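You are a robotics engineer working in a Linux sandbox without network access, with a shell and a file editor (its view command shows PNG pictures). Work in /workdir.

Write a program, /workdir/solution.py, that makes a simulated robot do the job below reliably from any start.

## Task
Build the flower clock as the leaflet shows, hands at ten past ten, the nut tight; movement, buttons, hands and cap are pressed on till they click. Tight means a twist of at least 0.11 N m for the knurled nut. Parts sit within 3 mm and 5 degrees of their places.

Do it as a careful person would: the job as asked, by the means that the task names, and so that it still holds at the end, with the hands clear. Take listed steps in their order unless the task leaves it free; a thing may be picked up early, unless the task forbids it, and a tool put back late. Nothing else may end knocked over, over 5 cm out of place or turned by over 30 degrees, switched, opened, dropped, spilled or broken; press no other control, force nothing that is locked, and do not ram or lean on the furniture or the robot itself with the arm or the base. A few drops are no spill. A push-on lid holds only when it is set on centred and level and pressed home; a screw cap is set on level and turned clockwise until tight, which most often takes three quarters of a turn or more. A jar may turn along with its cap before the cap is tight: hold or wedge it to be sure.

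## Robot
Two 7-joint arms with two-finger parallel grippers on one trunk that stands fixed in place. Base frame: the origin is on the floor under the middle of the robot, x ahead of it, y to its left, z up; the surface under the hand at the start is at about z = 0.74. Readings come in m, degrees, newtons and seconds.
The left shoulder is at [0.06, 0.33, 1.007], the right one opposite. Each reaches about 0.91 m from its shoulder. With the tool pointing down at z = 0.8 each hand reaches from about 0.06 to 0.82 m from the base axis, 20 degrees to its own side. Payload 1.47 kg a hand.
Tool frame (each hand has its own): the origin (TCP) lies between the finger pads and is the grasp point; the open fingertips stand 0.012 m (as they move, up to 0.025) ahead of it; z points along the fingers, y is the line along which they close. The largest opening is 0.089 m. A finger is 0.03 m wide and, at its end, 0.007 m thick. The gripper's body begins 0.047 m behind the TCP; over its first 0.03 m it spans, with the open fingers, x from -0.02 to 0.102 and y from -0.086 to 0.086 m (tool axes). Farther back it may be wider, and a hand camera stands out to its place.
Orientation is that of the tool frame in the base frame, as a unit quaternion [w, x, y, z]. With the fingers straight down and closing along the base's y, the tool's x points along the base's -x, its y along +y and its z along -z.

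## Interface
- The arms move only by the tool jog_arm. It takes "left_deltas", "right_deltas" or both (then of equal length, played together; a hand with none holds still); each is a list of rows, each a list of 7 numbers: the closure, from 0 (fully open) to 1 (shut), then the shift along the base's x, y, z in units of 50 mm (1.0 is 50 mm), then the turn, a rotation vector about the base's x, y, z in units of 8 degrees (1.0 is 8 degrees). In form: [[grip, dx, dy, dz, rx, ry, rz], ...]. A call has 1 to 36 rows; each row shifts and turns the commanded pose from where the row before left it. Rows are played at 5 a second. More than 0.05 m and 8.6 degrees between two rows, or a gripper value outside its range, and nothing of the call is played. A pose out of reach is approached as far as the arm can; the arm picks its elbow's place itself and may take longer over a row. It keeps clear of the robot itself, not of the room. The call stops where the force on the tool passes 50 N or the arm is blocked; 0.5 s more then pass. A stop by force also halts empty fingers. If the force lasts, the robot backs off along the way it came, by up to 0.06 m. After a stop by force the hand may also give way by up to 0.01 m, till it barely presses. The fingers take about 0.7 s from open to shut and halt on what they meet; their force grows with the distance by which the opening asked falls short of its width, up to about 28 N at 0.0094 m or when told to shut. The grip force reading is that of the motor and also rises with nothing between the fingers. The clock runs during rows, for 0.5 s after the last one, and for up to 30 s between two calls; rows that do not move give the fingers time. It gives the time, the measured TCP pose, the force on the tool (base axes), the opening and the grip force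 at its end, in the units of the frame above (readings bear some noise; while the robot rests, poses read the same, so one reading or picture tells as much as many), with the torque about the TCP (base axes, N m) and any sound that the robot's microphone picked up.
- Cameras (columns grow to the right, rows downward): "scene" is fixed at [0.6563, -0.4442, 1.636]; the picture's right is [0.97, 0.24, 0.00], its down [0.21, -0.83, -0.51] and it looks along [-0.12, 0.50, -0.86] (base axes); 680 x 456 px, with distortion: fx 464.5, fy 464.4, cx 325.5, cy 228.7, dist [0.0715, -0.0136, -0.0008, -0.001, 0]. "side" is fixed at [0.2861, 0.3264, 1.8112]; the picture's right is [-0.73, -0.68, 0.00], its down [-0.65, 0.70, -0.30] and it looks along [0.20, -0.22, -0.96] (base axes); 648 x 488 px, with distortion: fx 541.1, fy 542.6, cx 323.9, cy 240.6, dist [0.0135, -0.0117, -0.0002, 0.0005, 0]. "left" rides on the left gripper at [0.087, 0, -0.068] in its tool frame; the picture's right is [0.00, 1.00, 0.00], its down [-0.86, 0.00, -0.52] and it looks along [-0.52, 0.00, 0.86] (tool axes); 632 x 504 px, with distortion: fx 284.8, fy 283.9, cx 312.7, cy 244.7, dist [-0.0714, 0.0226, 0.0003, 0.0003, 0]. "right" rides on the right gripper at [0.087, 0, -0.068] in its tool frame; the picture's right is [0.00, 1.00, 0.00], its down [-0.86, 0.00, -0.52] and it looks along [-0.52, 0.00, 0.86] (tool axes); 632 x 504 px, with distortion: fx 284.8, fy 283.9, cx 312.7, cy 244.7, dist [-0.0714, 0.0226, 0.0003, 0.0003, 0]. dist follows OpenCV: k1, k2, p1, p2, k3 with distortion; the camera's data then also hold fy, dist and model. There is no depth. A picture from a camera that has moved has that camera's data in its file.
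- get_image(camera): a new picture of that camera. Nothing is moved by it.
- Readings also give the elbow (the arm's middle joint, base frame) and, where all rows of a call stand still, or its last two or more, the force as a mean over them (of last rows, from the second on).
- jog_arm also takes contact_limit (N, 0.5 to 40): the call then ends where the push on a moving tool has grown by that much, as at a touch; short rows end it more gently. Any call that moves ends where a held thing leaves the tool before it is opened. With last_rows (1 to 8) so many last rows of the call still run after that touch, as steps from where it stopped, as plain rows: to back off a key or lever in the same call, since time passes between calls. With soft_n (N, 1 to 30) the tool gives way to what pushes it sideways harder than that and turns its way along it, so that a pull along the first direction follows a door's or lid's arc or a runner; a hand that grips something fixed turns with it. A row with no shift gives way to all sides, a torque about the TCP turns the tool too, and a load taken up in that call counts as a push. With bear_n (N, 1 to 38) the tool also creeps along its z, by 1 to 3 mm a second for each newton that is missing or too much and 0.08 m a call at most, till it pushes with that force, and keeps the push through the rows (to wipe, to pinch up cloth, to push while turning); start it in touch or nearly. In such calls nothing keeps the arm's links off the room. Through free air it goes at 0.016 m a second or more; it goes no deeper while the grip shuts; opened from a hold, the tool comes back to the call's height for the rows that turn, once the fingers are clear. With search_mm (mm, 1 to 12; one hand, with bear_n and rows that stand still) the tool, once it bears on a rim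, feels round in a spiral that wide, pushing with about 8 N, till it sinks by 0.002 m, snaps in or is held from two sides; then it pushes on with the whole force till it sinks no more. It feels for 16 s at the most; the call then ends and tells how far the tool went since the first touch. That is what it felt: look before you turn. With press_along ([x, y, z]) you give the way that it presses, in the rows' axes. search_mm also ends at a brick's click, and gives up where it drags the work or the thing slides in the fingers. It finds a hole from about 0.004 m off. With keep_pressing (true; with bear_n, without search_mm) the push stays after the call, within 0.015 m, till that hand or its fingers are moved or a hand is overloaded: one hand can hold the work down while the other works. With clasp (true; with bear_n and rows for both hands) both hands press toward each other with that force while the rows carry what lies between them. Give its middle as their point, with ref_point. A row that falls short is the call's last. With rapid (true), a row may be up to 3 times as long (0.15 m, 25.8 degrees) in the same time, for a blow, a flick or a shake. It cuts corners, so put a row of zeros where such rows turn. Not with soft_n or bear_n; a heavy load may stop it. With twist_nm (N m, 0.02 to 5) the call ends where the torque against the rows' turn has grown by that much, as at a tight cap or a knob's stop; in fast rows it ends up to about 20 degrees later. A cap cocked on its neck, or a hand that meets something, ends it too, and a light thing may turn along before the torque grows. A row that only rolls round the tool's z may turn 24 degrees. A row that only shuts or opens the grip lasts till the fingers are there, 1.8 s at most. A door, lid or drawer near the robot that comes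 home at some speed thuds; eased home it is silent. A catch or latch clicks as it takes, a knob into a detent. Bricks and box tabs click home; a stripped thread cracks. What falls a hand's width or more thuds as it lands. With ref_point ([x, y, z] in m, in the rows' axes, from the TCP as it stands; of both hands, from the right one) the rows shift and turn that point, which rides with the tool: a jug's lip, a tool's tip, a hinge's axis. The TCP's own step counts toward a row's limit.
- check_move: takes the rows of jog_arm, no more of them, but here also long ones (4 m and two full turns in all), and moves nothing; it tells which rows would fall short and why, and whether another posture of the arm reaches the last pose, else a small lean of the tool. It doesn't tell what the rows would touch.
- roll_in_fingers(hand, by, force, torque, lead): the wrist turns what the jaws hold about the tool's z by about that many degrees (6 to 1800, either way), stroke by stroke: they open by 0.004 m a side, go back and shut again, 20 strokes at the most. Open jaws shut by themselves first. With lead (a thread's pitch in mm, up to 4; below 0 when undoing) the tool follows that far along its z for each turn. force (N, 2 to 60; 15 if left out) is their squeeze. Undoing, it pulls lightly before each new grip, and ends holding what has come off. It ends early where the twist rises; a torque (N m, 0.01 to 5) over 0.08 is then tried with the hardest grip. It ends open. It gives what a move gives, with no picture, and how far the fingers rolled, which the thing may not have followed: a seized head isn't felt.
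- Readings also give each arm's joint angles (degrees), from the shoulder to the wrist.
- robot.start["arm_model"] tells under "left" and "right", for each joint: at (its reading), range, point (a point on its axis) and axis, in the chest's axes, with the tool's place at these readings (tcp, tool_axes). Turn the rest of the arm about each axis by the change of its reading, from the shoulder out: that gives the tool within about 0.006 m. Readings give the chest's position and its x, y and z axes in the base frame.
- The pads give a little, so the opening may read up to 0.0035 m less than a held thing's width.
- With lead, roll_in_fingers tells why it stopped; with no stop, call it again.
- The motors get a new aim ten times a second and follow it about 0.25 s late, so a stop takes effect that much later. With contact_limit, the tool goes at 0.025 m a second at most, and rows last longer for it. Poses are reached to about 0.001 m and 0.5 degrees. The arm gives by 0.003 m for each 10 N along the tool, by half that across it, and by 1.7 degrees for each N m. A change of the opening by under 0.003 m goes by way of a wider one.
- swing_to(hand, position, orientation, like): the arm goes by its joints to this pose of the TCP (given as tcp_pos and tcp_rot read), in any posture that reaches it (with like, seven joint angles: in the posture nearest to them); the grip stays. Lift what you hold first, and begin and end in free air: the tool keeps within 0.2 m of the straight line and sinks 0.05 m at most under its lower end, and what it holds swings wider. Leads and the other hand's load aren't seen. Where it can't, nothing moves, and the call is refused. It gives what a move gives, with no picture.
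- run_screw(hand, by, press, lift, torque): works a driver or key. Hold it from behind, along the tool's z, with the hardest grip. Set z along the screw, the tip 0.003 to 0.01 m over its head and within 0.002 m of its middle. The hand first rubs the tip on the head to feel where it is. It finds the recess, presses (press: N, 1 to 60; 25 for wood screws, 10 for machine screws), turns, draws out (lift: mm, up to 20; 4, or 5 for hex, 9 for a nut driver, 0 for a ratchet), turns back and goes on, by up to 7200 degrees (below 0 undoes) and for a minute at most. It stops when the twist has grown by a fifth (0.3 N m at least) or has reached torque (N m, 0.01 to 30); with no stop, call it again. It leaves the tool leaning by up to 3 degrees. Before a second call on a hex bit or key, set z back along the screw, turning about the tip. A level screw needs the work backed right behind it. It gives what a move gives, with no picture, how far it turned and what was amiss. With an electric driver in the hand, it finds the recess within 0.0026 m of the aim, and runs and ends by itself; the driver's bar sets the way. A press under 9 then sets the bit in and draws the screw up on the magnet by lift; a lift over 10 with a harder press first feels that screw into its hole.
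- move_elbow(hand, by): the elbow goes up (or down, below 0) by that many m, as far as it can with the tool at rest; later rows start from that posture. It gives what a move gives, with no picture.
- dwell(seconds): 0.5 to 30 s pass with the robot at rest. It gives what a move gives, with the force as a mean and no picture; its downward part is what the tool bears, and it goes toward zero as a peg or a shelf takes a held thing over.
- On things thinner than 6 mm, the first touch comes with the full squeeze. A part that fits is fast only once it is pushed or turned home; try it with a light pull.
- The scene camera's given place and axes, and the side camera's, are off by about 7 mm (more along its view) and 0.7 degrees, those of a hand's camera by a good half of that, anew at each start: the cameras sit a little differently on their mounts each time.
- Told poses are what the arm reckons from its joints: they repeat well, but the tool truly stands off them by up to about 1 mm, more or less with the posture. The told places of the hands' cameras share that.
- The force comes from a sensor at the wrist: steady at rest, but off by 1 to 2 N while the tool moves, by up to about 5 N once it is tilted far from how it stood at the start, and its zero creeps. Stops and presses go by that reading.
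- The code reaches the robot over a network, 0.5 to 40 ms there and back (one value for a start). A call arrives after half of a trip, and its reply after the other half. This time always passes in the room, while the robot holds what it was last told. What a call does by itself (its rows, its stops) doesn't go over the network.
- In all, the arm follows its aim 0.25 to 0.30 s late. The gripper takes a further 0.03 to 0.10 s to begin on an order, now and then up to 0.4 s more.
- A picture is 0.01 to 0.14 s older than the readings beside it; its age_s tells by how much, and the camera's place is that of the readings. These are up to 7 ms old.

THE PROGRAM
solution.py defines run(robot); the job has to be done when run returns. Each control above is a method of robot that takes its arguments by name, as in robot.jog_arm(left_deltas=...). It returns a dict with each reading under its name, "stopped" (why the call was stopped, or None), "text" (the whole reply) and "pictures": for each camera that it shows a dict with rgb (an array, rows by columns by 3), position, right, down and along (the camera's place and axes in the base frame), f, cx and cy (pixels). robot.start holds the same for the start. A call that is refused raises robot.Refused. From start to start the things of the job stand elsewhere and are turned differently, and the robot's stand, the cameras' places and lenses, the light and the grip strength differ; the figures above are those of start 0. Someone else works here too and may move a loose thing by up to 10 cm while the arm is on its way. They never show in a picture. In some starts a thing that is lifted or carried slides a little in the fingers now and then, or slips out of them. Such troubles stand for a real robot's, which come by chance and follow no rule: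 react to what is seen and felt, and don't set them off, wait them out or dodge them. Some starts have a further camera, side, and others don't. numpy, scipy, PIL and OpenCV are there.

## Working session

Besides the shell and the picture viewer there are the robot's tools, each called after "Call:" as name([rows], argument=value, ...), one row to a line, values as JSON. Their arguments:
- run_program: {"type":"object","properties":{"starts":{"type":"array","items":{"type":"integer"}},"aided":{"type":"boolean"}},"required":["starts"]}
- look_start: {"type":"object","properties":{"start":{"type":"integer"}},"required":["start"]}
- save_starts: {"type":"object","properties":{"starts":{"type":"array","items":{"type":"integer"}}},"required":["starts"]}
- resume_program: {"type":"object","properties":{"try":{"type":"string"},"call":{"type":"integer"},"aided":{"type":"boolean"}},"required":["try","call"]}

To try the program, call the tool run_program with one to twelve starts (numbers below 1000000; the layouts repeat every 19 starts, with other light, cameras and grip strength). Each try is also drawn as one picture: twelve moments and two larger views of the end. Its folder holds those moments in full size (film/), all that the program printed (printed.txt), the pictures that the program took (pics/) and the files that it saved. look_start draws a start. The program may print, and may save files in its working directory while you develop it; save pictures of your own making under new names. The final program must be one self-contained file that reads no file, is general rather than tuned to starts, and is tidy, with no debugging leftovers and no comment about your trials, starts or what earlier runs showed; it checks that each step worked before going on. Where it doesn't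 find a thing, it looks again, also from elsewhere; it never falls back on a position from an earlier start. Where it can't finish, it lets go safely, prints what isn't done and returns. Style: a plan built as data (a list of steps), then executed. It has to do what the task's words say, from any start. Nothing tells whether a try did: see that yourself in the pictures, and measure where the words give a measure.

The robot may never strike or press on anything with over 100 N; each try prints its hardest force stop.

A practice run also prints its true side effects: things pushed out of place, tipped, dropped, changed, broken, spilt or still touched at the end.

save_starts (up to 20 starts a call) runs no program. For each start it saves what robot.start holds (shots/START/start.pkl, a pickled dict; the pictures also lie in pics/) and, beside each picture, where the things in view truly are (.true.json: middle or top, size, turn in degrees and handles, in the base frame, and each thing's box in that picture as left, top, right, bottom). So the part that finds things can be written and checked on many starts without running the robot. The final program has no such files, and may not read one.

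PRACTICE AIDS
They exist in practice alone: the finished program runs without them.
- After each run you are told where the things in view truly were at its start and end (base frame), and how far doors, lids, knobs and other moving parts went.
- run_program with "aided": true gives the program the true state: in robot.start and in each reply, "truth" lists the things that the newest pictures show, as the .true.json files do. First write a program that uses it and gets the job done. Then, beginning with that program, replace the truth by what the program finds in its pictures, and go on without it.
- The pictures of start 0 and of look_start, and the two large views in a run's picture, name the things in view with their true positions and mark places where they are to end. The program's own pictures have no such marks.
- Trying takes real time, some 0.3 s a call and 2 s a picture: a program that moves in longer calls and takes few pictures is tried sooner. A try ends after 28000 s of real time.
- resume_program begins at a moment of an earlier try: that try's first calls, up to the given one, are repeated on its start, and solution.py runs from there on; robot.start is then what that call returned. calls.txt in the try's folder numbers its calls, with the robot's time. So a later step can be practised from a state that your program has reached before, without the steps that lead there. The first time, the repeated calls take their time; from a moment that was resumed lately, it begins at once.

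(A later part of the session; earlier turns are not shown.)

```bash
cd /workdir; sed -n 291,540p src/h_*.py; cat src/i_*.py
```

```text
        """Leaves the held part at a spot that is seen to be free."""
        arm, load, self.offered = self.arm, self.arm.load, False
        for _ in range(3):
            planner = Planner(self.scene)
            options = ((cost + abs(arm.spin_to(tool)) / 50, tool) for cost, tool in planner.set_downs(arm, load))
            tool = cheapest(options, "no place is free")[1]
            self.go(tool)
            self.note_small_things(arm.look())
            if all(flat(thing.middle - planner.free_spot) > 40 * MM for thing in self.scene.things):
                break
        arm.move(tool.shifted(UP * 20 * MM))
        arm.feel(-UP * 26 * MM, step=3 * MM)
        thing = Thing(load.kind, arm.pose * load.pose, score=2.0)
        thing.pose = thing.pose.levelled() if thing.pose.tilt < 45 else thing.pose
        self.release()
        self.scene.things.append(thing)

    # ------------------------------------------------------------ fitting them

    def gap(self, target):
        """How high the held part is over its place on the clock."""
        return (self.arm.pose * self.arm.load.pose).p[2] - (self.scene.clock.pose * target).p[2]

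    def line_up(self, target, within):
        """Moves the held part, at its height, till the camera shows it nearly over its place; returns the shift
        that is still to be made."""
        arm, kind = self.arm, self.arm.load.kind
        for last in (False, False, True):
            view = arm.look()
            if not self.see_load(view) and not kind.grip.gentle:
                raise Trouble(f"the {kind.name} has slid in the fingers")
            if kind is not DIAL and not self.see_clock(view):
                raise Trouble("the clock is not where it was")
            place, held = self.scene.clock.pose * target, arm.pose * arm.load.pose
            shift, rotation = (place.p - held.p) * (1, 1, 0), turn_of(place.R @ held.R.T)
            rotation *= np.linalg.norm(rotation) > (2 if kind.round else 0.8 if kind.radius > 20 * MM else 1.3)
            if last or flat(shift) < within and not rotation.any():
                return shift
            arm.move(held.nudged(np.r_[shift, rotation]) * arm.load.pose.inverse())

    def fitting(self, step, arm, load):
        """The pose in which an arm best puts its load on, and the load's place on the clock then."""
        def effort(tool):
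            return abs(arm.roll_at(tool) * arm.side - 120) / 15 if step.kind is NUT else abs(arm.spin_to(tool)) / 50
        options = Planner(self.scene).fittings(arm, load, step.seat)
        return cheapest(((cost + effort(tool), tool, target) for cost, tool, target in options),
                        f"the place of the {step.name} cannot be reached")[1:]

    def bring(self, step):
        """Brings the held part to just over the start of its close fit; returns its place on the clock."""
        arm = self.arm
        tool, target = self.fitting(step, arm, arm.load)
        self.offered = True
        self.go(tool)
        aside = self.line_up(target, 6 * MM)
        if arm.feel(-UP * (self.gap(target) - step.entry - 2.5 * MM), step=5 * MM, aside=aside):
            arm.shift(UP * 3 * MM)
        return target

    def lower(self, step, target):
        """Lowers the held part till it rests on its seat, feeling round for the way if it rests too high."""
        arm = self.arm
        tips = arm.pose(finger_points(arm.width, 0))[:, 2].min()
        rest = step.rest + max((arm.pose * arm.load.pose).p[2] - tips, 0)

        def settles(aside=None):
            if not arm.clicked and not arm.feel(-UP * (self.gap(target) - rest + 5 * MM), step.touch, aside=aside):
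                raise Trouble(f"nothing was felt under the {step.name}")
            return arm.clicked or self.gap(target) < rest + max(2 * MM, (step.entry - rest) / 2)

        for radius in WIGGLES:
            if settles(self.line_up(target, 1.2 * MM)):
                return
            arm.wiggle(radius, min(step.touch, 3))
            if settles():
                return
            if arm.caught():
                break
        raise Trouble(f"the {step.name} would not go on")

    def lay(self, step, target):
        """Nothing is to be done: the part rests on its seat."""

    def press(self, step, target):
        """Presses the part home till it clicks, with a light rub in between; a click unheard is felt by a pull."""
        arm = self.arm
        for share, rub in [(0.5, 0), (1.0, 1.2), (1.5, 1.6), (1.5, 0)]:
            if not arm.clicked:
                arm.feel(arm.downward * (2 * GIVE * share * step.force + 2 * MM), share * step.force)
            if rub and not arm.clicked:
                arm.wiggle(rub * MM, 3)
        if not (arm.clicked or arm.caught()):
            raise Trouble(f"the {step.name} did not click")

    def screw(self, step, target):
        """Runs the nut down stroke by stroke, leaning on it so that the case cannot turn along, and tightens it."""
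        arm = self.arm
        for _ in range(16):
            arm.shift(arm.downward * GIVE * step.force)
            stroke = arm.rows(rotation=-UP * (WRIST_RANGE + arm.side * arm.roll), turn_step=20)
            tight = arm.play(stroke, twist_nm=0.06) and self.tighten(step)
            arm.ease()
            if tight:
                return
            self.regrip(target)
        raise Trouble("the nut did not come tight")

    def tighten(self, step):
        """Turns in small steps till the twist is enough; gives up if the wrist's range ends or the twist fades."""
        arm, twists = self.arm, []
        while arm.side * arm.roll > -WRIST_RANGE - 10 and len(twists) < 24:
            slipping = len(twists) > 3 and 0.07 < twists[-1] < twists[-4] + 0.02
            wanted = 2.5 * step.force if slipping else 1.5 * step.force
            arm.shift(arm.downward * GIVE * max(wanted - (arm.push - arm.free_push), 0))
            arm.play(arm.rows(rotation=-UP * 5, turn_step=3) + arm.rows() * 4)
            twists.append(arm.twist - arm.free_twist)
            if twists[-1] > TIGHT and np.mean(twists[-2:]) > 0.8 * TIGHT:
                return True
            if len(twists) > 4 and max(twists[-4:]) < 0.05:
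                break
        return False

    def regrip(self, target):
        """Lets the nut go, winds the wrist back, and grips the nut again on its axis."""
        arm, grip = self.arm, self.arm.load.grip
        arm.open_to(grip.width + 10 * MM)
        arm.play(arm.rows(rotation=UP * (WRIST_RANGE - arm.side * arm.roll), turn_step=23) + arm.rows() * 2)
        nut = self.scene.clock.pose * target
        if not self.see_clock(arm.look(), [nut(solid * (1, 1, 1.6)) for solid in NUT.body]):
            raise Trouble("the clock is not where it was")
        nut = self.scene.clock.pose * target
        tool = Pose(nut.p + UP * (grip.clearance + tip_reach(grip.width)), pointing_down(tool_yaw(arm.pose)))
        arm.move(tool)
        arm.close_on(Load(NUT, grip, tool.inverse() * nut))

    # ------------------------------------------------------------ checking

    def seen_at(self, view, step, height):
        """The step's part as a picture shows it at about a height over its seat."""
        clock, kind = self.scene.clock, step.kind
        place = (clock.pose * step.seat).shifted(UP * height)
        behind = [solid for solid in clock.body if solid[:, 2].max() > place.p[2] + kind.height + 1 * MM]
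        spread = [0.5 * MM, 0.5 * MM, 2 * MM, 0.01, 0.01, 0.01 if kind.round else 4]
        reaches = (8, 5, 3, 2, 1.5) if kind.radius > 20 * MM else (4, 3, 2, 1.5)
        place = roughly(view, kind.shape, kind.swivelled(place), 2, behind)[0] if kind.swivel else place
        return judge(view, kind, Fit([view], kind.shape, place, spread, behind=behind, reaches=reaches), behind)

    def on_seat(self, step, heights=(0,)):
        """The step's part, if it is seen on its seat or at one of the heights over it."""
        arm, clock = self.arm, self.scene.clock
        for turned in (0, 70, 70):
            place = clock.pose * step.seat
            spin = -turned * arm.side * np.sign(arm.roll)
            self.go(Pose(place.p if turned else arm.pose.p, turn(UP * spin) @ arm.pose.R))
            view = arm.look()
            if step.kind is DIAL or self.see_clock(view, [place(solid) for solid in step.kind.body]):
                seen = max((self.seen_at(view, step, height) for height in heights), key=lambda thing: thing.score)
                if seen.score > 0.75 * FOUND and flat(seen.pose.p - (clock.pose * step.seat).p) < 2.5 * MM:
                    return seen
        return None

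    def confirm(self, step, seen):
        """Whether the step's part, as seen, is in its place; if so, it is taken for a part of the clock."""
        miss = seen and (self.scene.clock.pose * step.seat).inverse() * seen.pose
        if not seen:
            return False
        low = abs(miss.p[2]) < 3.5 * MM or step.fasten is not Builder.lay
        if low and step.kind is not DIAL:
            seen.pose = seen.pose * Pose(-miss.p)
        if low and abs(miss.yaw) < 3.5:
            self.add_to_clock(step.kind, seen.pose)
        return low and abs(miss.yaw) < 3.5

    def add_to_clock(self, kind, pose):
        clock = self.scene.clock
        if kind is DIAL:
            below = pose.inverse() * clock.pose
            self.fitted = [(CASE, below)] + [(part, below * seat) for part, seat in self.fitted]
            self.base, clock.pose = DIAL, pose
        else:
            self.fitted.append((kind, clock.pose.inverse() * pose))
        clock.kind = assembly(self.base, self.fitted)
        self.loose.remove(kind)

    def let_go(self):
        """Leaves what the hand holds at a free spot, or where it is if it is fast there, and raises the hand."""
        arm = self.arm
        if arm.load and not arm.caught():
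            self.set_down()
        arm.open_to(min(arm.width + 8 * MM, OPEN))
        self.go(arm.pose)

    def take_in_place(self, step, thing):
        """Grips the step's part where it was left, on or over its seat."""
        planner = Planner(self.scene)
        options = planner.grasps(self.arm, thing, step.kind.grip)
        grasp = cheapest(options, f"the {step.name} cannot be reached")[1]
        self.grasp(thing, grasp)

    def over_seat(self, step):
        """An arm and a pose from which it sees the step's seat."""
        place = self.scene.clock.pose * step.seat
        options = [(arm.strain(tool) + 3 * (arm is not self.arm), arm, tool)
                   for arm in (self.left, self.right) for lean in (0, 24)
                   for tool in [Pose(place.p, pointing_down(azimuth(place.p - arm.shoulder) + 180, lean))]]
        return cheapest(options, f"the place of the {step.name} cannot be reached")[1:]

    def carry_out(self, step):
        """Does one step, in several attempts if need be; tells whether it is done."""
        fast, self.offered = False, False
        for attempt in range(8):
            try:
                seen = None
                if attempt:
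                    self.let_go()
                    overview = self.find_clock()
                    if self.offered:
                        self.look_from(*self.over_seat(step))
                        seen = self.on_seat(step, np.arange(0, 21, 4) * MM)
                    if fast and self.confirm(step, seen):
                        return True
                    if not seen:
                        self.note_small_things(overview)
                fast, target = step.fasten is Builder.lay, step.seat
                if seen:
                    self.take_in_place(step, seen)
                else:
                    self.take(step)
                    target = self.bring(step)
                self.lower(step, target)
                step.fasten(self, step, target)
                fast = True
                self.release()
                if self.confirm(step, self.on_seat(step)):
                    return True
                print(f"{step.name}: it is not seen in its place")
            except (Trouble, self.arm.robot.Refused) as trouble:
                print(f"{step.name}: {trouble}")
        return False

    def withdraw(self):
        """Empties the hand and takes it clear of the work."""
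        for _ in range(3):
            try:
                self.let_go()
                return self.park()
            except (Trouble, self.arm.robot.Refused) as trouble:
                print(trouble)


# ---------------------------------------------------------------- the plan

@dataclass
class Step:
    """One part to be fitted. Seats are given on the case until the dial is on, and on the dial after that."""
    name: str
    kind: Kind
    seat: Pose
    entry: float                # the height over the seat at which the part starts onto its close fit
    fasten: object              # the builder's method that makes it fast
    force: float = 0.0
    touch: float = 2.0          # the force at which lowering it ends
    rest: float = 0.0           # the height over the seat at which it then stands


def make_plan():
    """The steps of the leaflet, in its order."""
    def on_shaft(height, hour=0.0):
        return Pose.level(UP * height * MM, -30 * hour)

    buttons = [Step(f"{BUTTONS[hour % 4].name} at {hour or 12}", BUTTONS[hour % 4], Pose(on_dial(hour, PEG_CIRCLE)),
                    3.7 * MM, Builder.press, force=10, touch=4) for hour in range(12)]
    return [
        Step("movement", MOVEMENT, on_shaft(9), 4.4 * MM, Builder.press, force=20, touch=3),
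        Step("rubber washer", RUBBER_WASHER, on_shaft(23.1), 15.2 * MM, Builder.lay),
        Step("dial", DIAL, on_shaft(32), 19.8 * MM, Builder.lay, touch=2.5),
        Step("brass washer", BRASS_WASHER, on_shaft(0), 6.3 * MM, Builder.lay),
        Step("nut", NUT, on_shaft(1.8), 4.5 * MM, Builder.screw, force=8, rest=4.5 * MM),
        *buttons,
        Step("hour hand", HOUR_HAND, on_shaft(11, 10 + 10 / 60), 5 * MM, Builder.press, force=10, touch=3),
        Step("minute hand", MINUTE_HAND, on_shaft(16, 10 / 5), 5.5 * MM, Builder.press, force=10, touch=3),
        Step("cap", CAP, on_shaft(22), 5 * MM, Builder.press, force=10, touch=7),
    ]


def run(robot):
    plan = make_plan()
    builder = Builder(robot, plan)
    try:
        builder.survey()
        while plan and builder.carry_out(plan[0]):
            plan.pop(0)
    except (Trouble, robot.Refused) as trouble:
        print(trouble)
    builder.withdraw()
    print("Not done: " + ", ".join(step.name for step in plan) if plan else "The clock is built.")
```

```bash
cd /workdir; cat src/z_dev.py; cat dv.py; cat L; cat ed.py; ls runs
```

```text
# ================================================================ DEV ONLY
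import pickle, io, zlib, base64, time, traceback, functools, sys
np.set_printoptions(precision=2, suppress=True, linewidth=250)
_ALLK = [DIAL, CASE, MOVEMENT, RUBBER_WASHER, BRASS_WASHER, NUT, CAP, HOUR_HAND, MINUTE_HAND] + BUTTONS
_IDS = {}
for _k in _ALLK:
    _IDS['K' + _k.name] = _k
    for _a in ('grip', 'carry'):
        if getattr(_k, _a): _IDS[_a + _k.name] = getattr(_k, _a)
_BYID = {id(v): k for k, v in _IDS.items()}
_CLS = {n: globals()[n] for n in ('Builder', 'Arm', 'Scene', 'Thing', 'Pose', 'Load', 'Grasp', 'Kind', 'Grip')}
class _P(pickle.Pickler):
    light = False
    def persistent_id(s, o):
        if isinstance(o, Tap): return 'robot'
        if isinstance(o, type) and o.__name__ in _CLS: return 'C' + o.__name__
        if s.light and isinstance(o, np.ndarray) and o.size > 100000: return 'big'
        return _BYID.get(id(o))
class _U(pickle.Unpickler):
    robot = big = None
    def persistent_load(s, k): return s.robot if k == 'robot' else s.big if k == 'big' else _CLS[k[1:]] if k[0] == 'C' else _IDS[k]
def dumps(o, light=False):
    f = io.BytesIO(); p = _P(f); p.light = light; p.dump(o); return zlib.compress(f.getvalue())
def loads(b, robot=None, big=None):
    u = _U(io.BytesIO(zlib.decompress(b))); u.robot = robot; u.big = big; return u.load()
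_LOG = [None]
def log(*a):
    if _LOG[0]: print(*a, file=_LOG[0], flush=True)
def mm(p): return '(' + ' '.join(f'{x * 1000:.1f}' for x in p) + ')'
def ps(p): return f'{mm(p.p)} y{p.yaw:.1f} t{p.tilt:.1f}'
def where():
    f, out = sys._getframe(2), []
    while f:
        if f.f_code.co_name not in ('_co', 'play', 'call', 'wrapped', 'run', 'carry_out', '<module>') and f.f_globals is globals(): out.append(f.f_code.co_name)
        f = f.f_back
    return '.'.join(out[::-1][-4:])
class Tap:
    def __init__(s, robot, calls=0):
        s.r, s.start, s.Refused, s.calls, s.builder, s.t, s.pics = robot, robot.start, robot.Refused, calls, None, 0, 0
    def __getattr__(s, name):
        def call(**k):
            if name == 'get_image' and s.builder: open(f'look{s.calls + 1}.z', 'wb').write(dumps(s.builder, True))
            s.calls += 1
            try: r = getattr(s.r, name)(**k)
            except s.Refused as e:
                log(s.calls, name, 'REFUSED', e); raise
            h = k.get('hand') or k.get('camera') or ('left' if 'left_deltas' in k else 'right')
            s.t = r.get('time', s.t); s.pics += name == 'get_image'
            rows = np.array(k.get(h + '_deltas', np.zeros((0, 7))))
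            what = f'{len(rows)}r d{mm(rows[:, 1:4].sum(0) * .05)} a{np.linalg.norm(rows[:, 4:].sum(0)) * 8:.0f}' if len(rows) else f'{name} #{s.pics}'
            lim = {a: round(b, 2) if isinstance(b, float) else b for a, b in k.items() if not a.endswith('deltas') and name == 'jog_arm'}
            if name == 'get_image':
                log(s.calls, h[0], where(), what)
                if r.get('truth'):
                    s.truth = r['truth']; pickle.dump(r['truth'], open(f'truth{s.calls}.pk', 'wb'))
            else:
                log(f"{s.calls} {s.t:.0f}s {h[0]} {where()} {what} {lim or ''} -> {mm(r[h + '_tcp_pos'])} F{r[h + '_wrist_force']} Tz{r[h + '_ft_torque'][2]} w{r[h + '_gripper_width'] * 1000:.1f} g{r[h + '_grasp_force']} q{r[h + '_joint angles'][2]:.0f},{r[h + '_joint angles'][6]:.0f}", str(r.get('stopped') or '')[:60], r.get('heard') or '')
            return r
        return call
def spy(cls, name, tell):
    if not hasattr(cls, name): return
    f = getattr(cls, name)
    @functools.wraps(f)
    def wrapped(s, *a, **k):
        t = time.process_time()
        try: r = f(s, *a, **k)
        except Trouble as e:
            log(f'   {name}: TROUBLE {e}'); raise
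        try: log(f'   {name} {time.process_time() - t:.1f}s:', tell(s, r, *a, **k))
        except Exception as e: log(f'   {name} (tell failed {e!r})')
        return r
    setattr(cls, name, wrapped)
_LASTFIT = [None]
_fit_init = Fit.__init__
def _fi(s, *a, **k):
    _fit_init(s, *a, **k); _LASTFIT[0] = s
Fit.__init__ = _fi
def lf(): f = _LASTFIT[0]; return f'[sup {f.support:.2f} n{f.count} b{f.bloom:.2f}]'
def th(t): return t and f'{t.kind.name} {ps(t.pose)} s{t.score:.2f}'
def gs(g): return f'{g.arm.hand} {"grip" if g.load.grip is g.load.kind.grip else "CARRY"} {mm(g.tool.p)} yaw {wrap(tool_yaw(g.tool)):.0f} lean {180 - g.tool.tilt:.0f} in{mm(g.load.pose.p)} ground {g.on_ground} play {g.play}'
spy(Builder, 'see_clock', lambda s, r, *a, **k: f'{r} {ps(s.scene.clock.pose)} {lf()}')
spy(Builder, 'see_load', lambda s, r, v: f'{r} d{mm(s.arm.load.pose.p - s.arm.load.as_taken.p)} t{(s.arm.load.as_taken.inverse() * s.arm.load.pose).tilt:.1f} y{(s.arm.load.as_taken.inverse() * s.arm.load.pose).yaw:.1f} world {ps(v.tool * s.arm.load.pose)} {[float(x) for x in s.dbg]}')
spy(Builder, 'seen_at', lambda s, r, v, st, h: f'{th(r)} miss {ps((s.scene.clock.pose * st.seat).inverse() * r.pose)} {lf()}')
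spy(Builder, 'inspect', lambda s, r, t: f'{th(t)} -> {th(r)}')
spy(Builder, 'plan_grasp', lambda s, r, t, *a: f'{th(t)}: {gs(r[1])}')
spy(Builder, 'calibrate', lambda s, r, arm, t: f'{th(t)} corr {mm(arm.correction.p)} {turn_of(arm.correction.R)}')
spy(Builder, 'survey', lambda s, r: f'board {ps(s.scene.board)} leaflet {ps(s.scene.leaflet)} clock {ps(s.scene.clock.pose)}\n' + '\n'.join('      ' + th(t) for t in s.scene.things))
spy(Builder, 'gap', lambda s, r, t: f'{r * 1000:.1f} off {mm((s.arm.pose * s.arm.load.pose).p - (s.scene.clock.pose * t).p)}')
spy(Scene, 'locate_board', lambda s, r, *a: f'{ps(s.board)} {lf()}')
RESUME = None
UNTIL = 99
_carry = Builder.carry_out
def _co(s, step):
    tap = s.left.robot; i = [p.name for p in make_plan()].index(step.name)
    if i >= UNTIL: return False
    open(f'step{i}.z', 'wb').write(dumps((s, tap.calls, i)))
    log(f'=== step {i} {step.name} after call {tap.calls}'); t, c = tap.t, tap.calls
    r = _carry(s, step)
    _TIMES.append(f'{i}:{tap.t - t:.0f}' + ('' if r else '!'))
    return r
Builder.carry_out = _co
_TIMES = []
_run, _plan, _binit, _survey = run, make_plan, Builder.__init__, Builder.survey
def run(robot):
    global make_plan
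    import os
    _LOG[0] = open('log.txt', 'w'); tap = Tap(robot); t0 = time.time(); first = [0]
    def init(s, robot, plan):
        _binit(s, robot, plan); tap.builder = s
        if RESUME:
            b, tap.calls, i = loads(base64.b64decode(RESUME), tap)
            s.__dict__.update(b.__dict__); del plan[:i]
    Builder.__init__ = init
    if RESUME: Builder.survey = lambda s: None
    try: _run(tap)
    except Exception:
        print(traceback.format_exc()[-1200:]); log(traceback.format_exc())
    print(f'sim {tap.t:.0f}s real {time.time() - t0:.0f}s cpu {time.process_time():.0f}s calls {tap.calls} pics {tap.pics}', ' '.join(_TIMES))
"""dev: reload a look from a run"""
from lab import *
exec(open('/workdir/src/z_dev.py').read().split('_LOG = [None]')[0]+"\nclass Tap: pass\n")
def look(run,call):
    b=loads(open(f'/workdir/runs/{run}/look{call}.z','rb').read())
    k=[int(l.split('#')[1]) for l in open(f'/workdir/runs/{run}/log.txt') if l.startswith(f'{call} ') and 'get_image' in l][0]
    f=sorted((x for x in glob.glob(f'/workdir/runs/{run}/pics/*.png') if '/000_' not in x),key=lambda x:int(x.split('/')[-1].split('_')[0]))
    f=f[k-1+len(f)-sum('get_image' in l for l in open(f'/workdir/runs/{run}/log.txt'))]
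    j=json.load(open(f[:-4]+'.json')); j['rgb']=cv2.imread(f)[...,::-1]
    return b,HandView(j,b.arm.width,b.arm.correction)
def mm(p): return '(' + ' '.join(f'{x * 1000:.1f}' for x in p) + ')'
def ps(p): return f'{mm(p.p)} y{p.yaw:.1f} t{p.tilt:.1f}'
_look=look
def look(run,call):
    b,v=_look(run,call); sc=b.scene
    if sc.leaflet:
        x, y, _ = np.moveaxis(sc.leaflet.inverse()(GRID), -1, 0); depth, half_width, top = LEAFLET[3]
        sc.fixed = stamp((sc.leaflet.p[2] + np.maximum(1 - abs(x / depth - 1), 0) * top * (abs(y) < half_width)).astype(np.float32), map(sc.board, [MAT] + FIXTURES))
    return b,v
def crop(v,solids,at,r=60,size=300):
    uv=v.project(at).astype(int); bx=[max(uv[0]-r,0),max(uv[1]-r,0),uv[0]+r,uv[1]+r]
    return cv2.resize(draw(v,solids,size,box=bx),(size,size))
def show(ims,n=5,f='v/a.png'):
    ims=list(ims); ims+=[ims[0]*0]*(-len(ims)%n if len(ims)>n else 0)
    cv2.imwrite('/workdir/'+f,np.vstack([np.hstack(ims[i:i+n]) for i in range(0,len(ims),n)])[...,::-1])
#!/bin/bash
# L run_start pattern [before] [after] [matches]: log excerpts
grep -v "get_image" runs/$1/log.txt | sed -E 's/stopped in row ([0-9]*) \([a-z]* hand\): /STOP\1 /; s/contact_limit/cl/; s/ [0-9]\.[0-9]s:/:/; s/the force on the tool changed.{0,3}//; s/ a0 / /; s/ Tz-?0\.0[01]? / /; s/ +/ /g; s/\{.cl.: ([0-9.]*)\}/cl\1/; s/, /,/g; s/(take|lower|go|let_go)\.//g' | grep -v -E "${X:-^$}" | grep -E -m${5:-1} -B${3:-5} -A${4:-5} "$2" | cut -c1-${W:-150}
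def sub(p,a,b):
    p='/workdir/'+p; s=open(p).read(); assert s.count(a)==1,(p,a,s.count(a)); open(p,'w').write(s.replace(a,b))
002_start0
003_start0
004_start0
005_start0
006_start0
007_start0
008_start0
009_start0
010_start0
011_start0
012_start0
013_start0
014_start1
014_start10
014_start11
014_start12
014_start2
014_start3
014_start4
014_start5
014_start6
014_start7
014_start8
014_start9
015_start0
015_start1
015_start2
015_start4
016_start0
017_start0
017_start1
017_start2
017_start4
018_start0
019_start0
019_start2
019_start3
019_start5
020_start0
020_start1
020_start4
020_start7
```

```bash
cd /workdir; cat x/x1.py | head -90; for s in 0 1 4 7; do echo == $s; cut -c1-170 runs/020_start$s/printed.txt | head -24; done
```

```text
def tr(tap, *names):
    return [(t['name'][:12], t['centre'], t['yaw'], t['tilt']) for t in getattr(tap, 'truth', []) if any(n in t['name'] for n in names)]
def _exp(s, step):
    tap = s.left.robot; P = make_plan()
    for st in (P[3], P[1]):
        try:
            s.take(st); s.set_down()
        except Trouble as e: print('first', e)
        for press, sq in [(0, 2.5), (3, 2.5), (0, 5), (3, 5), (6, 9)]:
            try:
                thing = s.find(st.kind); planner, g = s.plan_grasp(thing, st.seat); s.use(g.arm); arm = s.arm
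                arm.opening = g.load.grip.width + 2 * g.play
                s.go(g.tool); thing = s.inspect(thing)
                if not thing: print('lost'); continue
                g = s.plan_grasp(thing, st.seat)[1]
                if g.arm is not arm: print('other arm'); continue
                s.go(g.tool); arm.move(g.tool.shifted(UP * 14 * MM)); arm.feel(-UP * 19 * MM)
                if press: arm.shift(arm.downward * GIVE * press)
                arm.opening = g.load.grip.width - sq * MM; arm.play(arm.rows() * 2); w0, g0, f0 = arm.width, arm.squeeze, arm.push
                s.go(arm.pose); arm.load = g.load; ok = arm.holds(); v = arm.look(); s.see_load(v)
                print(st.name[:5], press, sq, f'w{w0*1000:.1f} g{g0} F{f0} lifted w{arm.width*1000:.1f} g{arm.squeeze}', ok, mm(arm.load.pose.p - arm.load.as_taken.p), [t[1][2:] + [t[3]] for t in tr(tap, st.name)], 'tips %.4f' % (arm.pose.p[2] - tip_reach(arm.width)))
                if ok: s.scene.forget(thing); s.set_down()
                else: arm.load = None; s.let_go()
            except Trouble as e: print(st.name[:5], press, sq, e)
    _carry(s, P[0])
    for st, a in ((P[17], 10), (P[18], -10)):
        st = replace(st, seat=st.seat.shifted(UP * 32 * MM))
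        try:
            s.take(st); t = s.bring(st); s.lower(st, t); s.press(st, t); arm = s.arm
            arm.look(); print(st.name, arm.sounds, tr(tap, st.name, 'case'))
            held = arm.pose * arm.load.pose
            arm.move(held.nudged(np.r_[0, 0, 0, 0, 0, a]) * arm.load.pose.inverse()); arm.rest(); tw = arm.twist - arm.free_twist
            s.release(); s.go(arm.pose); arm.look(); print(' twisted', round(tw, 2), arm.sounds, tr(tap, st.name, 'case'))
        except Trouble as e: print(st.name, e); s.let_go()
    return False
Builder.carry_out = _exp
== 0
first the fingers did not close on the part
brass 0 2.5 stopped in row 4 (left hand): the held thing left the tool; the commanded pose is now the measured one
brass 3 2.5 stopped in row 4 (left hand): the held thing left the tool; the commanded pose is now the measured one
brass 0 5 stopped in row 4 (left hand): the held thing left the tool; the commanded pose is now the measured one
brass 3 5 w17.2 g1.4 F8.0 lifted w16.4 g0.2 False (0.0 0.0 0.0) [[0.758, 0]] tips 0.8136
brass 6 9 w12.8 g1.0 F10.7 lifted w12.8 g0.1 False (0.0 0.0 0.0) [[0.758, 0]] tips 0.8120
rubbe 0 2.5 w23.9 g0.0 F4.1 lifted w23.5 g0.1 False (0.0 0.0 0.0) [[0.75, 0]] tips 0.8152
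rubbe 3 2.5 w24.8 g2.4 F6.2 lifted w23.9 g0.0 False (0.0 0.0 0.0) [[0.75, 0]] tips 0.8138
rubbe 0 5 w20.8 g0.0 F4.5 lifted w20.8 g0.0 False (0.0 0.0 0.0) [[0.75, 0]] tips 0.8152
rubbe 3 5 w21.2 g1.8 F7.9 lifted w20.8 g0.0 False (0.0 0.0 0.0) [[0.75, 0]] tips 0.8131
rubbe 6 9 w17.2 g0.1 F10.2 lifted w16.8 g0.0 False (0.0 0.0 0.0) [[0.75, 0]] tips 0.8175
hour hand ['snap'] []
 twisted -0.02 ['snap'] []
minute hand the clock is not where it was
Not done: movement, rubber washer, dial, brass washer, nut, purple button at 12, yellow button at 1, pink button at 2, blue button at 3, purple button at 4, yellow button
sim 302s real 676s cpu 29s calls 201 pics 42 
== 1
first the fingers did not close on the part
brass 0 2.5 w19.1 g0.6 F5.3 lifted w19.1 g0.0 False (0.0 0.0 0.0) [[0.758, 0]] tips 0.8135
brass 3 2.5 stopped in row 4 (left hand): the held thing left the tool; the commanded pose is now the measured one
brass 0 5 stopped in row 2 (left hand): the held thing left the tool; the commanded pose is now the measured one
brass 3 5 stopped in row 5 (left hand): the held thing left the tool; the commanded pose is now the measured one
brass 6 9 stopped in row 4 (left hand): the held thing left the tool; the commanded pose is now the measured one
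rubbe 0 2.5 w23.7 g0.0 F3.6 lifted w23.7 g0.1 False (0.0 0.0 0.0) [[0.75, 0]] tips 0.8149
rubbe 3 2.5 w22.1 g1.4 F7.2 lifted w23.2 g0.0 False (0.0 0.0 0.0) [[0.75, 0]] tips 0.8124
rubbe 0 5 w21.2 g0.3 F5.4 lifted w20.7 g0.1 False (0.0 0.0 0.0) [[0.75, 0]] tips 0.8138
rubbe 3 5 w18.9 g0.8 F6.9 lifted w21.2 g0.0 False (0.0 0.0 0.0) [[0.75, 0]] tips 0.8127
rubbe 6 9 w17.7 g0.0 F9.1 lifted w17.7 g0.0 False (0.0 0.0 0.0) [[0.75, 0]] tips 0.8165
movement: the movement did not click
hour hand ['snap'] []
 twisted -0.05 ['snap'] []
minute hand the clock is not where it was
Not done: movement, rubber washer, dial, brass washer, nut, purple button at 12, yellow button at 1, pink button at 2, blue button at 3, purple button at 4, yellow button
sim 385s real 867s cpu 38s calls 239 pics 50 
== 4
first the part slipped out of the fingers
brass 0 2.5 w21.6 g6.7 F0.4 lifted w21.6 g6.8 True (0.1 0.1 -3.9) [[0.824, 1]] tips 0.8165
brass 3 2.5 w17.6 g1.3 F5.9 lifted w19.3 g0.1 False (0.0 0.0 0.0) [[0.75, 0]] tips 0.8127
brass 0 5 w15.7 g0.5 F3.4 lifted w16.8 g0.0 False (0.0 0.0 0.0) [[0.75, 0]] tips 0.8142
brass 3 5 w16.8 g0.4 F5.6 lifted w16.5 g0.0 False (0.0 0.0 0.0) [[0.75, 0]] tips 0.8131
brass 6 9 w12.9 g0.1 F7.3 lifted w12.9 g0.1 False (0.0 0.0 0.0) [[0.75, 0]] tips 0.8118
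rubbe 0 2.5 w23.2 g0.1 F4.1 lifted w23.2 g0.1 False (0.0 0.0 0.0) [[0.75, 0]] tips 0.8143
rubbe 3 2.5 stopped in row 3 (left hand): the held thing left the tool; the commanded pose is now the measured one
rubbe 0 5 w20.4 g0.1 F3.8 lifted w20.4 g0.0 False (0.0 0.0 0.0) [[0.75, 0]] tips 0.8143
rubbe 3 5 stopped in row 2 (left hand): the held thing left the tool; the commanded pose is now the measured one
rubbe 6 9 w16.8 g0.6 F7.6 lifted w16.5 g0.0 False (0.0 0.0 0.0) [[0.75, 0]] tips 0.8165
hour hand ['snap'] []
 twisted -0.04 ['snap'] []
minute hand the clock is not where it was
Not done: movement, rubber washer, dial, brass washer, nut, purple button at 12, yellow button at 1, pink button at 2, blue button at 3, purple button at 4, yellow button
sim 332s real 628s cpu 38s calls 219 pics 49 
== 7
first the fingers did not close on the part
brass 0 2.5 stopped in row 3 (left hand): the held thing left the tool; the commanded pose is now the measured one
brass 3 2.5 stopped in row 4 (left hand): the held thing left the tool; the commanded pose is now the measured one
brass 0 5 stopped in row 2 (left hand): the held thing left the tool; the commanded pose is now the measured one
brass 3 5 w17.2 g1.4 F7.7 lifted w16.9 g0.1 False (0.0 0.0 0.0) [[0.758, 0]] tips 0.8130
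brass 6 9 w13.3 g0.1 F9.7 lifted w13.3 g0.2 False (0.0 0.0 0.0) [[0.758, 0]] tips 0.8113
rubbe 0 2.5 w23.9 g1.8 F3.3 lifted w23.7 g0.1 False (0.0 0.0 0.0) [[0.75, 0]] tips 0.8148
rubbe 3 2.5 stopped in row 3 (left hand): the held thing left the tool; the commanded pose is now the measured one
rubbe 0 5 w20.8 g0.0 F4.2 lifted w20.8 g0.1 False (0.0 0.0 0.0) [[0.75, 0]] tips 0.8140
rubbe 3 5 w20.8 g0.4 F6.7 lifted w20.8 g0.1 False (0.0 0.0 0.0) [[0.75, 0]] tips 0.8129
rubbe 6 9 w16.9 g0.2 F8.1 lifted w16.4 g0.1 False (0.0 0.0 0.0) [[0.75, 0]] tips 0.8166
hour hand ['snap'] []
 twisted 0.0 ['snap'] []
minute hand the minute hand cannot be reached
Not done: movement, rubber washer, dial, brass washer, nut, purple button at 12, yellow button at 1, pink button at 2, blue button at 3, purple button at 4, yellow button
sim 304s real 658s cpu 33s calls 191 pics 42 
```

```bash
cd /workdir; for d in runs/01[5-9]_* runs/020_*; do echo "$d carries $(grep -c 'close_on' $d/log.txt) slips: $(grep -E 'left the tool' $d/log.txt | cut -c1-60 | tr '\n' '|' | cut -c1-200)"; done; ./L 020_start4 "left the tool" 12 2
```

```text
runs/015_start0 carries 0 slips: 
runs/015_start1 carries 0 slips: 
runs/015_start2 carries 0 slips: 
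runs/015_start4 carries 0 slips: 
runs/016_start0 carries 3 slips: 
runs/017_start0 carries 6 slips: 
runs/017_start1 carries 26 slips: 
runs/017_start2 carries 24 slips: 
runs/017_start4 carries 13 slips: 
runs/018_start0 carries  slips: 
runs/019_start0 carries 30 slips: 93 162s l lower.settles.feel 9r d(0.1 -0.4 -12.2) a0 {'conta|
runs/019_start2 carries 10 slips: 77 136s l bring.go.travel 13r d(31.2 -309.7 51.0) a35  -> (4|117 194s l bring.go.travel 10r d(49.6 -145.2 62.2) a1  -> (4|
runs/019_start3 carries 39 slips: 
runs/019_start5 carries 22 slips: 74 133s l bring.go.travel 11r d(89.3 120.5 67.8) a41  -> (50|
runs/020_start0 carries 5 slips: 35 61s l _exp.go.travel 6r d(0.0 0.0 65.0) a0  -> (494.9 264|43 72s l _exp.go.travel 6r d(0.0 0.0 65.6) a0  -> (492.7 265|50 82s l _exp.go.travel 6r d(0.0 0.0 64.5) a0  -> (488.8 266|
runs/020_start1 carries 6 slips: 46 74s l _exp.go.travel 6r d(0.0 0.0 65.3) a0  -> (547.2 164|52 84s l _exp 2r d(0.0 0.0 0.0) a0  -> (541.2 166.0 783.5) F|60 95s l _exp.go.travel 6r d(0.0 0.0 66.4) a0  -> (544.0 164|68 106s l _exp.go
runs/020_start4 carries 5 slips: 127 191s l _exp.go.travel 6r d(0.0 0.0 65.9) a0  -> (574.0 -|144 215s l _exp 2r d(0.0 0.0 0.0) a0  -> (576.3 -108.9 775.8|
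runs/020_start7 carries 4 slips: 35 66s l _exp.go.travel 6r d(0.0 0.0 62.5) a0  -> (544.3 164|43 78s l _exp.go.travel 6r d(0.0 0.0 65.3) a0  -> (544.9 164|49 88s l _exp 2r d(0.0 0.0 0.0) a0  -> (534.7 166.9 783.6) F|100 163s l _exp.g
 see_load: True d(0.0 0.0 0.0) t0.0 y0.0 world (573.8 -111.1 814.1) y-0.4 t0.6 [26.3,0.28,0.17,0.0]
118 180s l _exp.open_to 1r d(0.0 0.0 0.0) -> (573.5 -109.9 839.1) F[-0.1,0.2,0.7] w31.1 g0.0 q16,47 
119 181s l _exp.travel 3r d(0.0 0.0 2.5) -> (573.4 -110.0 841.6) F[0.1,0.2,0.3] w31.1 g0.2 q16,47 
 plan_grasp: rubber washer (574.5 -111.6 748.9) y-0.0 t0.0 s0.97: left grip (574.5 -111.6 774.0) yaw 180 lean 0 in(0.0 0.0 25.1) ground True play 0.00
120 182s l _exp.travel 2r d(0.7 -0.4 -0.2) a1 -> (574.5 -110.8 841.3) F[-0.3,0.1,0.1] w38.1 g0.0 q16,47 
 inspect: rubber washer (574.5 -111.6 748.9) y-0.0 t0.0 s0.97 -> rubber washer (574.8 -112.5 748.9) y-0.0 t0.0 s0.97
 plan_grasp: rubber washer (574.8 -112.5 748.9) y-0.0 t0.0 s0.97: left grip (574.8 -112.5 774.0) yaw 180 lean 0 in(0.0 0.0 25.1) ground True play 0.00
122 184s l _exp.travel 4r d(-0.3 -0.3 0.1) -> (574.6 -110.8 841.4) F[-0.3,0.4,0.5] w38.1 g0.0 q16,47 
123 186s l _exp.move 4r d(-0.3 -0.4 -53.5) -> (574.1 -111.1 788.6) F[-0.3,0.5,0.3] Tz0.02 w38.1 g0.0 q16,48 
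124 188s l _exp.feel 11r d(0.0 0.0 -19.0) cl2.0 -> (574.2 -111.1 773.4) F[-0.2,0.4,1.1] w38.1 g0.3 q15,48 STOP10 
125 189s l _exp.shift 2r d(-0.3 0.2 -1.6) -> (574.2 -111.2 773.3) F[-0.6,0.5,2.4] w38.1 g0.6 q15,48 
126 190s l _exp 2r d(0.0 0.0 0.0) -> (575.2 -110.9 775.6) F[0.7,1.7,6.2] w23.2 g0.8 q15,47 
127 191s l _exp.travel 6r d(0.0 0.0 65.9) -> (574.0 -111.6 791.0) F[0.7,0.2,1.7] w23.5 g0.1 q15,47 STOP3 the held thing left the tool; 
 plan_grasp: rubber washer (574.8 -112.5 748.9) y-0.0 t0.0 s0.97: left grip (574.8 -112.5 774.0) yaw 180 lean 0 in(0.0 0.0 25.1) ground True play 0.00
128 193s l _exp.travel 6r d(0.3 0.4 50.4) -> (573.6 -111.2 840.4) F[-0.2,0.4,0.7] w37.5 g0.1 q16,46 grep: runs/018_start0/log.txt: No such file or directory
grep: runs/018_start0/log.txt: No such file or directory
```

```bash
cd /workdir; cat fake.py | head -150; ls runs/019_start0 | grep -v -E "look|step" ; cat runs/019_start0/printed.txt
```

```text
"""crude offline stand-in for the robot, to exercise the program's logic: python fake.py start [slip=p] [shove=p] [until=n]"""
import sys,os,glob,json,pickle,subprocess
A=dict(x.split('=') for x in sys.argv[2:]); S=int(sys.argv[1]); out=f'/tmp/fake{S}'; subprocess.run(f'rm -rf {out}; mkdir -p {out}; python /workdir/build.py out={out}/s.py until={A.get("until",99)} >/dev/null',shell=True); os.chdir(out)
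exec(compile(open('s.py').read(),out+'/s.py','exec'))
rng=np.random.default_rng(S+int(A.get('seed',0)))
def truth(s):
    T={}
    for f in glob.glob(f'/workdir/shots/{s}/pics/*.true.json'):
        for t in json.load(open(f))['things']: T[(t['name'],tuple(t['centre']))]=t
    return list(T.values())
def rgb(n):
    c=COLOURS[n.split()[0]]; h=(c[0]+c[1])/2%360; s=(c[2]+min(c[3],.8))/2; v=(c[4]+min(c[5],1.1))/2
    return cv2.cvtColor(np.float32([[[h,s,v]]]),cv2.COLOR_HSV2RGB)[0,0]*255
class Refused(Exception): pass
class Fake:
    Refused=Refused
    def __init__(s):
        st=pickle.load(open(f'/workdir/shots/{S}/start.pkl','rb')); s.cam=st['pictures']; s.t=0
        T=truth(S); d=np.array([t for t in T if 'dial' in t['name']][0]['centre']); c=np.r_[d[:2]-[.01,.3],.749]
        s.board=Pose(c+[.01,0,0]); s.leaflet=Pose(s.board((.21,0,-.009))); s.case=Thing(CASE,Pose(c)); K={k.name:k for k in _ALLK}
        s.things=[s.case,Thing(DIAL,Pose.level(s.board(DIAL_STAND.p),35)),Thing(HOUR_HAND,Pose.level(c+[.07,-.275,.008],-90)),Thing(MINUTE_HAND,Pose.level(c+[.121,-.275,.008],-90))]
        for t in T:
            n=t['name'].replace('flower ','').replace('clock ','').replace('knurled ','')
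            if n not in K or n in('dial','case','hour hand','minute hand'): continue
            k=K[n]; p=np.array(t['centre'])
            if k is MOVEMENT: s.things.append(Thing(k,Pose.level((*(p-heading(t['yaw']+90)*.006)[:2],t['foot_top_z'][0]),t['yaw']+90))); continue
            R=turn(UP*t['yaw'])@turn((0,t.get('tilt',0),0))
            if 20<t.get('tilt',0)<60:
                q=s.board.inverse()(p); o=azimuth((np.sign(q[0]),0) if abs(q[0])-.16>abs(q[1])-.42 else (0,np.sign(q[1]))); R=turn(UP*o)@turn((0,t['tilt'],0))
            if t.get('tilt',0)==0: p[2]=t['foot_top_z'][0]+k.height/2
            s.things.append(Thing(k,Pose(p-R[:,2]*k.height/2,R)))
        for k,n,p in [(b,3,None) for b in BUTTONS]+[(CAP,1,None),(NUT,1,0)]:
            while sum(t.kind is k for t in s.things)<n:
                q=s.board(np.r_[rng.uniform(-.13,.1),rng.uniform(-.38,-.1),0])
                if all(flat(t.pose.p-q)>t.kind.radius+.04 for t in s.things): s.things.append(Thing(k,Pose(q))); print('added',k.name)
        s.fixed=stamp(np.full(GRID.shape[:2],.74,np.float32),map(s.board,[MAT]+FIXTURES)); s.fast=set(); s.thread=4.5*MM; s.a={}
        for h in('left','right'):
            w,x,y,z=st[h+'_tcp_rot']; P=Pose(st[h+'_tcp_pos'],Rotation.from_quat([x,y,z,w]).as_matrix())
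            s.a[h]=dict(cmd=P,pose=P,w=OPEN,g=0,held=None,q=st[h+'_joint angles'][6],F=0,T=0,side=1 if h=='left' else -1)
        s.start=s.reply()
    def reply(s,stopped=None,heard=None):
        r=dict(time=s.t,stopped=stopped)
        if heard: r['heard']=heard
        for h,a in s.a.items():
            x,y,z,w=Rotation.from_matrix(a['pose'].R).as_quat()
            r.update({h+'_tcp_pos':list(a['pose'].p+[.001,-.0007,0]),h+'_tcp_rot':[w,x,y,z],h+'_gripper_width':a['w'],h+'_grasp_force':a['g'],h+'_wrist_force':[0,0,round(float(a['F']),1)],h+'_ft_torque':[0,0,round(a['T'],2)],h+'_joint angles':[0]*6+[a['q']],h+'_elbow':[.06,.33*a['side'],1.3]})
        return r
    def seat(s,t):
        for st in _plan():
            if st.kind is t.kind:
                P=s.case.pose*Pose(UP*(0 if st.kind in(MOVEMENT,RUBBER_WASHER,DIAL) else .032))*st.seat
                if flat(P.p-t.pose.p)<.012: return st,P
        return None,None
    def ground(s,t,pts):
        H=stamp(s.fixed,[x for o in s.things if o is not t and o.kind.radius>.02 and flat(o.pose.p-pts[0])<.2 for x in o.body if np.ptp(x[:,0])>.01]); return (H[cells(pts)]-pts[:,2]).max()
    def pen(s,a,P):
        tips=P(box((-12,12),(a['w']*500+1,-a['w']*500-1),(tip_reach(a['w'])*1000,)))
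        pen=s.ground(a['held'] and a['held'][0],tips)-.002*(a['w']>.05) if tips[:,2].min()<.785 else -1
        if a['held']:
            t,rel=a['held']; t.pose=P*rel; st,Q=s.seat(t)
            if st:
                z=Q.p[2]+(st.entry if flat(Q.p-t.pose.p)>.001 and t.pose.p[2]>Q.p[2]+st.entry-.004 and not a.get('in') else s.thread if t.kind is NUT else 0)
                a['in']=t.pose.p[2]<Q.p[2]+st.entry-.0005 and (z<Q.p[2]+st.entry or t.kind is NUT and flat(Q.p-t.pose.p)<.001 or a.get('in')); pen=max(pen,z-t.pose.p[2])
            elif t.pose.p[2]<.8: pen=max(pen,s.ground(t,np.vstack(t.body)))
        return pen
    def drop(s,a):
        t=a['held'][0]; a['held']=None; a['in']=False; st,Q=s.seat(t)
        if st and flat(Q.p-t.pose.p)<.003: t.pose=Pose.level(Q.p+UP*(s.thread if t.kind is NUT else 0),t.pose.yaw); return
        if t.pose.tilt<50: t.pose=t.pose.levelled()
        elif t.pose.tilt<130: t.pose=Pose(t.pose.p,turn(UP*azimuth(t.pose.R[:,2]))@turn((0,90,0)))
        t.pose=t.pose.shifted(UP*s.ground(t,np.vstack(t.body)))
    def jog_arm(s,left_deltas=None,right_deltas=None,contact_limit=None,twist_nm=None,**k):
        h='left' if left_deltas else 'right'; a=s.a[h]; rows=np.array(left_deltas or right_deltas); F0,T0=a['F'],a['T']; heard=[]; sh=np.array([.06,.33*a['side'],1.007])
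        assert len(rows)<=36 and 0<=rows[:,0].min() and rows[:,0].max()<=1
        for r in rows:
            assert np.linalg.norm(r[1:4])<=1.0001 and np.linalg.norm(r[4:])*8<=(24 if not r[1:6].any() or np.linalg.norm(r[4:6])<.01 else 8.6),r
            w=(1-r[0])*OPEN; s.t+=max(.2,np.linalg.norm(r[1:4])*2*bool(contact_limit))
            if a['held'] and w>a['w']+.001: s.drop(a)
            if not a['held']:
                w0=a['w']; a['w'],a['g']=w,.2
                for t in s.things:
                    for g in(t.kind.grip,t.kind.carry):
                        if g and w<g.width<w0 and not a['held'] and any(np.all(abs(q)<(.014,(w0-g.width)/2,.03)) and q[2]<tip_reach(g.width)+.003 for q in (a['pose'].inverse()(t.pose(p)) for p,_ in g.sites)):
                            rel=a['pose'].inverse()*t.pose
                            if t.kind is not DIAL and t not in s.fast: rel.p[1]=0
                            a['held']=(t,rel); a['w'],a['g']=g.width-.0005,5 if g.gentle else 25
            elif rng.random()<float(A.get('slip',0)) and a['pose'].p[2]>.83: print('  FAKE slip',a['held'][0].kind.name); s.drop(a); a['w'],a['g']=w,.2
            n=int(max(1,np.linalg.norm(r[1:4])*50/(.7 if contact_limit else 50),abs(r[6])*8/3*bool(twist_nm)))
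            for _ in range(n):
                old=a['cmd']; a['cmd']=P=old.nudged(np.r_[r[1:4]*.05,r[4:]*8]/n); wr=lambda P:P.p-.247*P.R[:,2]-sh
                dy=wrap(tool_yaw(P)-tool_yaw(old)); a['q']+=a['side']*(dy-wrap(azimuth(wr(P))-azimuth(wr(old))))
                if abs(a['q'])>175: print('  FAKE q7',a['q'],where())
                if np.linalg.norm(wr(P))>.73: print('  FAKE reach',round(np.linalg.norm(wr(P)),3),mm(P.p),where())
                t=a['held'] and a['held'][0]
                if t and t.kind is NUT and a['F']>0 and a.get('in'): s.thread+=dy/360*.00075
                a['T']=max(.01,-s.thread/.00075*8*.2) if t and t.kind is NUT and dy<0 else a['T']*(dy==0 and bool(t))
                pen=max(s.pen(a,P),0); was=a['F']; a['F']=pen/GIVE
                a['pose']=Pose((*a['pose'].p[:2],P.p[2]+pen),P.R) if pen and was else P.shifted(UP*pen)
                if t:
                    t.pose=a['pose']*a['held'][1]; st,Q=s.seat(t)
                    if st and a.get('in') and a['F']>4.5 and t not in s.fast and st.force and t.kind is not NUT: s.fast.add(t); heard.append('snap')
                why='contact' if contact_limit and a['F']-F0>contact_limit else 'twist' if twist_nm and a['T']-T0>twist_nm else 'force' if a['F']>50 else None
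                if why:
                    if why!='twist': a['cmd']=a['pose'].shifted(-UP*.0002); a['F']=.4
                    s.t+=.5; return s.reply(why,heard)
        s.t+=.5; return s.reply(None,heard)
    def swing_to(s,hand,position,orientation,like):
        w,x,y,z=orientation; a=s.a[hand]; a['cmd']=a['pose']=P=Pose(position,Rotation.from_quat([x,y,z,w]).as_matrix()); a['q']=like[6]; s.t+=3; return s.reply()
    def get_image(s,camera):
        a=s.a[camera]; C=a['pose']*CAMERA_MOUNT; pic=dict(s.cam[camera],position=C.p,right=C.R[:,0],down=C.R[:,1],along=C.R[:,2]); v=View(pic); im=np.zeros_like(v.rgb); im[:]=(150,140,150)
        if rng.random()<float(A.get('shove',0)):
            t=rng.choice([t for t in s.things if t.kind.radius<.02 and not s.seat(t)[0] and not any(b['held'] and b['held'][0] is t for b in s.a.values())] or [None])
            q=s.board(np.r_[rng.uniform(-.13,.1),rng.uniform(-.38,-.1),0])
            if t and all(flat(o.pose.p-q)>o.kind.radius+.04 for o in s.things): t.pose=Pose(q); print('  FAKE shove',t.kind.name)
        def fill(x,c):
            if ((x-C.p)@C.R[:,2]).min()<.01: x=x[(x-C.p)@C.R[:,2]>.01]
            if len(x)>2: cv2.fillConvexPoly(im,cv2.convexHull(np.round(v.project(x)*16).astype(np.int32)),tuple(map(float,c)),cv2.LINE_AA,4)
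        def big(x,c,n=12):
            lo,hi=x.min(0),x.max(0); X=np.linspace(lo,hi,n+1)
            for i in range(n):
                for j in range(n): fill(s.board(box(X[i:i+2,0]*1000+[-.3,.3],X[j:j+2,1]*1000+[-.3,.3],(lo[2]*1000,hi[2]*1000))),c)
        big(box((210,375),(-215,215),(-9,)),(240,240,240),5); big(MAT,MAT_RGB); big(RAIL,(130,150,190),4)
        for x in FIXTURES[1:]: fill(s.board(x),(140,140,140))
        def draw(t):
            k=t.kind; base=rgb(k.paint[0][1])
            for i,x in enumerate(k.shape[::-1]):
                hole=np.ptp(x[:,2])==0 and np.ptp(x[:,0])<.0095 and k is not DIAL and len(x)>10
                if hole and t.pose.R[:,2]@(C.p-t.pose.p)<0: continue
                c=base*(.4 if hole else [.85,1.15,1.0][i%3]) if k is not DIAL else base if i==0 else rgb('red') if x is DIAL_PRINT[0] else base*.6
                if k is CASE and any(x is y for y in HANGER): c=rgb('brass')*(.5 if x is HANGER[0] else 1)
                if k is MOVEMENT: c=rgb('red') if x is HOUSING[0] else (170,170,170) if any(x is y for y in SHAFT) else np.full(3,[50,50,80][i%3])
                fill(t.pose(x),c)
            if k in BUTTONS and t.pose.R[:,2]@(C.p-t.middle)>0: fill(t.pose(k.paint[1][0]*(1.4,1.4,1)),rgb(k.paint[1][1]))
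        held=a['held'] and a['held'][0]
        for t in sorted(s.things,key=lambda t:t.pose.p[2]):
            if t is not held: draw(t)
        for i,x in enumerate(both_sides(FINGER,a['w'])[::-1]): fill(a['pose'](x),np.full(3,[20,60,100][i%3]))
        if held: draw(held)
        pic['rgb']=np.clip(im+rng.normal(0,1,im.shape),0,255).astype(np.uint8); s.n=getattr(s,'n',0)+1; cv2.imwrite(f'{s.n:03d}.jpg',pic['rgb'][...,::-1])
        return dict(pictures={camera:pic})
F=Fake(); print("true board",F.board.p); run(F); print('fast',len(F.fast),'thread',round(F.thread*1000,2))
calls.txt
film
film.png
log.txt
pics
printed.txt
solution.py
The clock is built.
sim 838s real 1763s cpu 44s calls 522 pics 115 0:39 1:25 2:32 3:19 4:178 5:21 6:26 7:18 8:17 9:20 10:20 11:17 12:22 13:26 14:28 15:26 16:45 17:109 18:53 19:38
```

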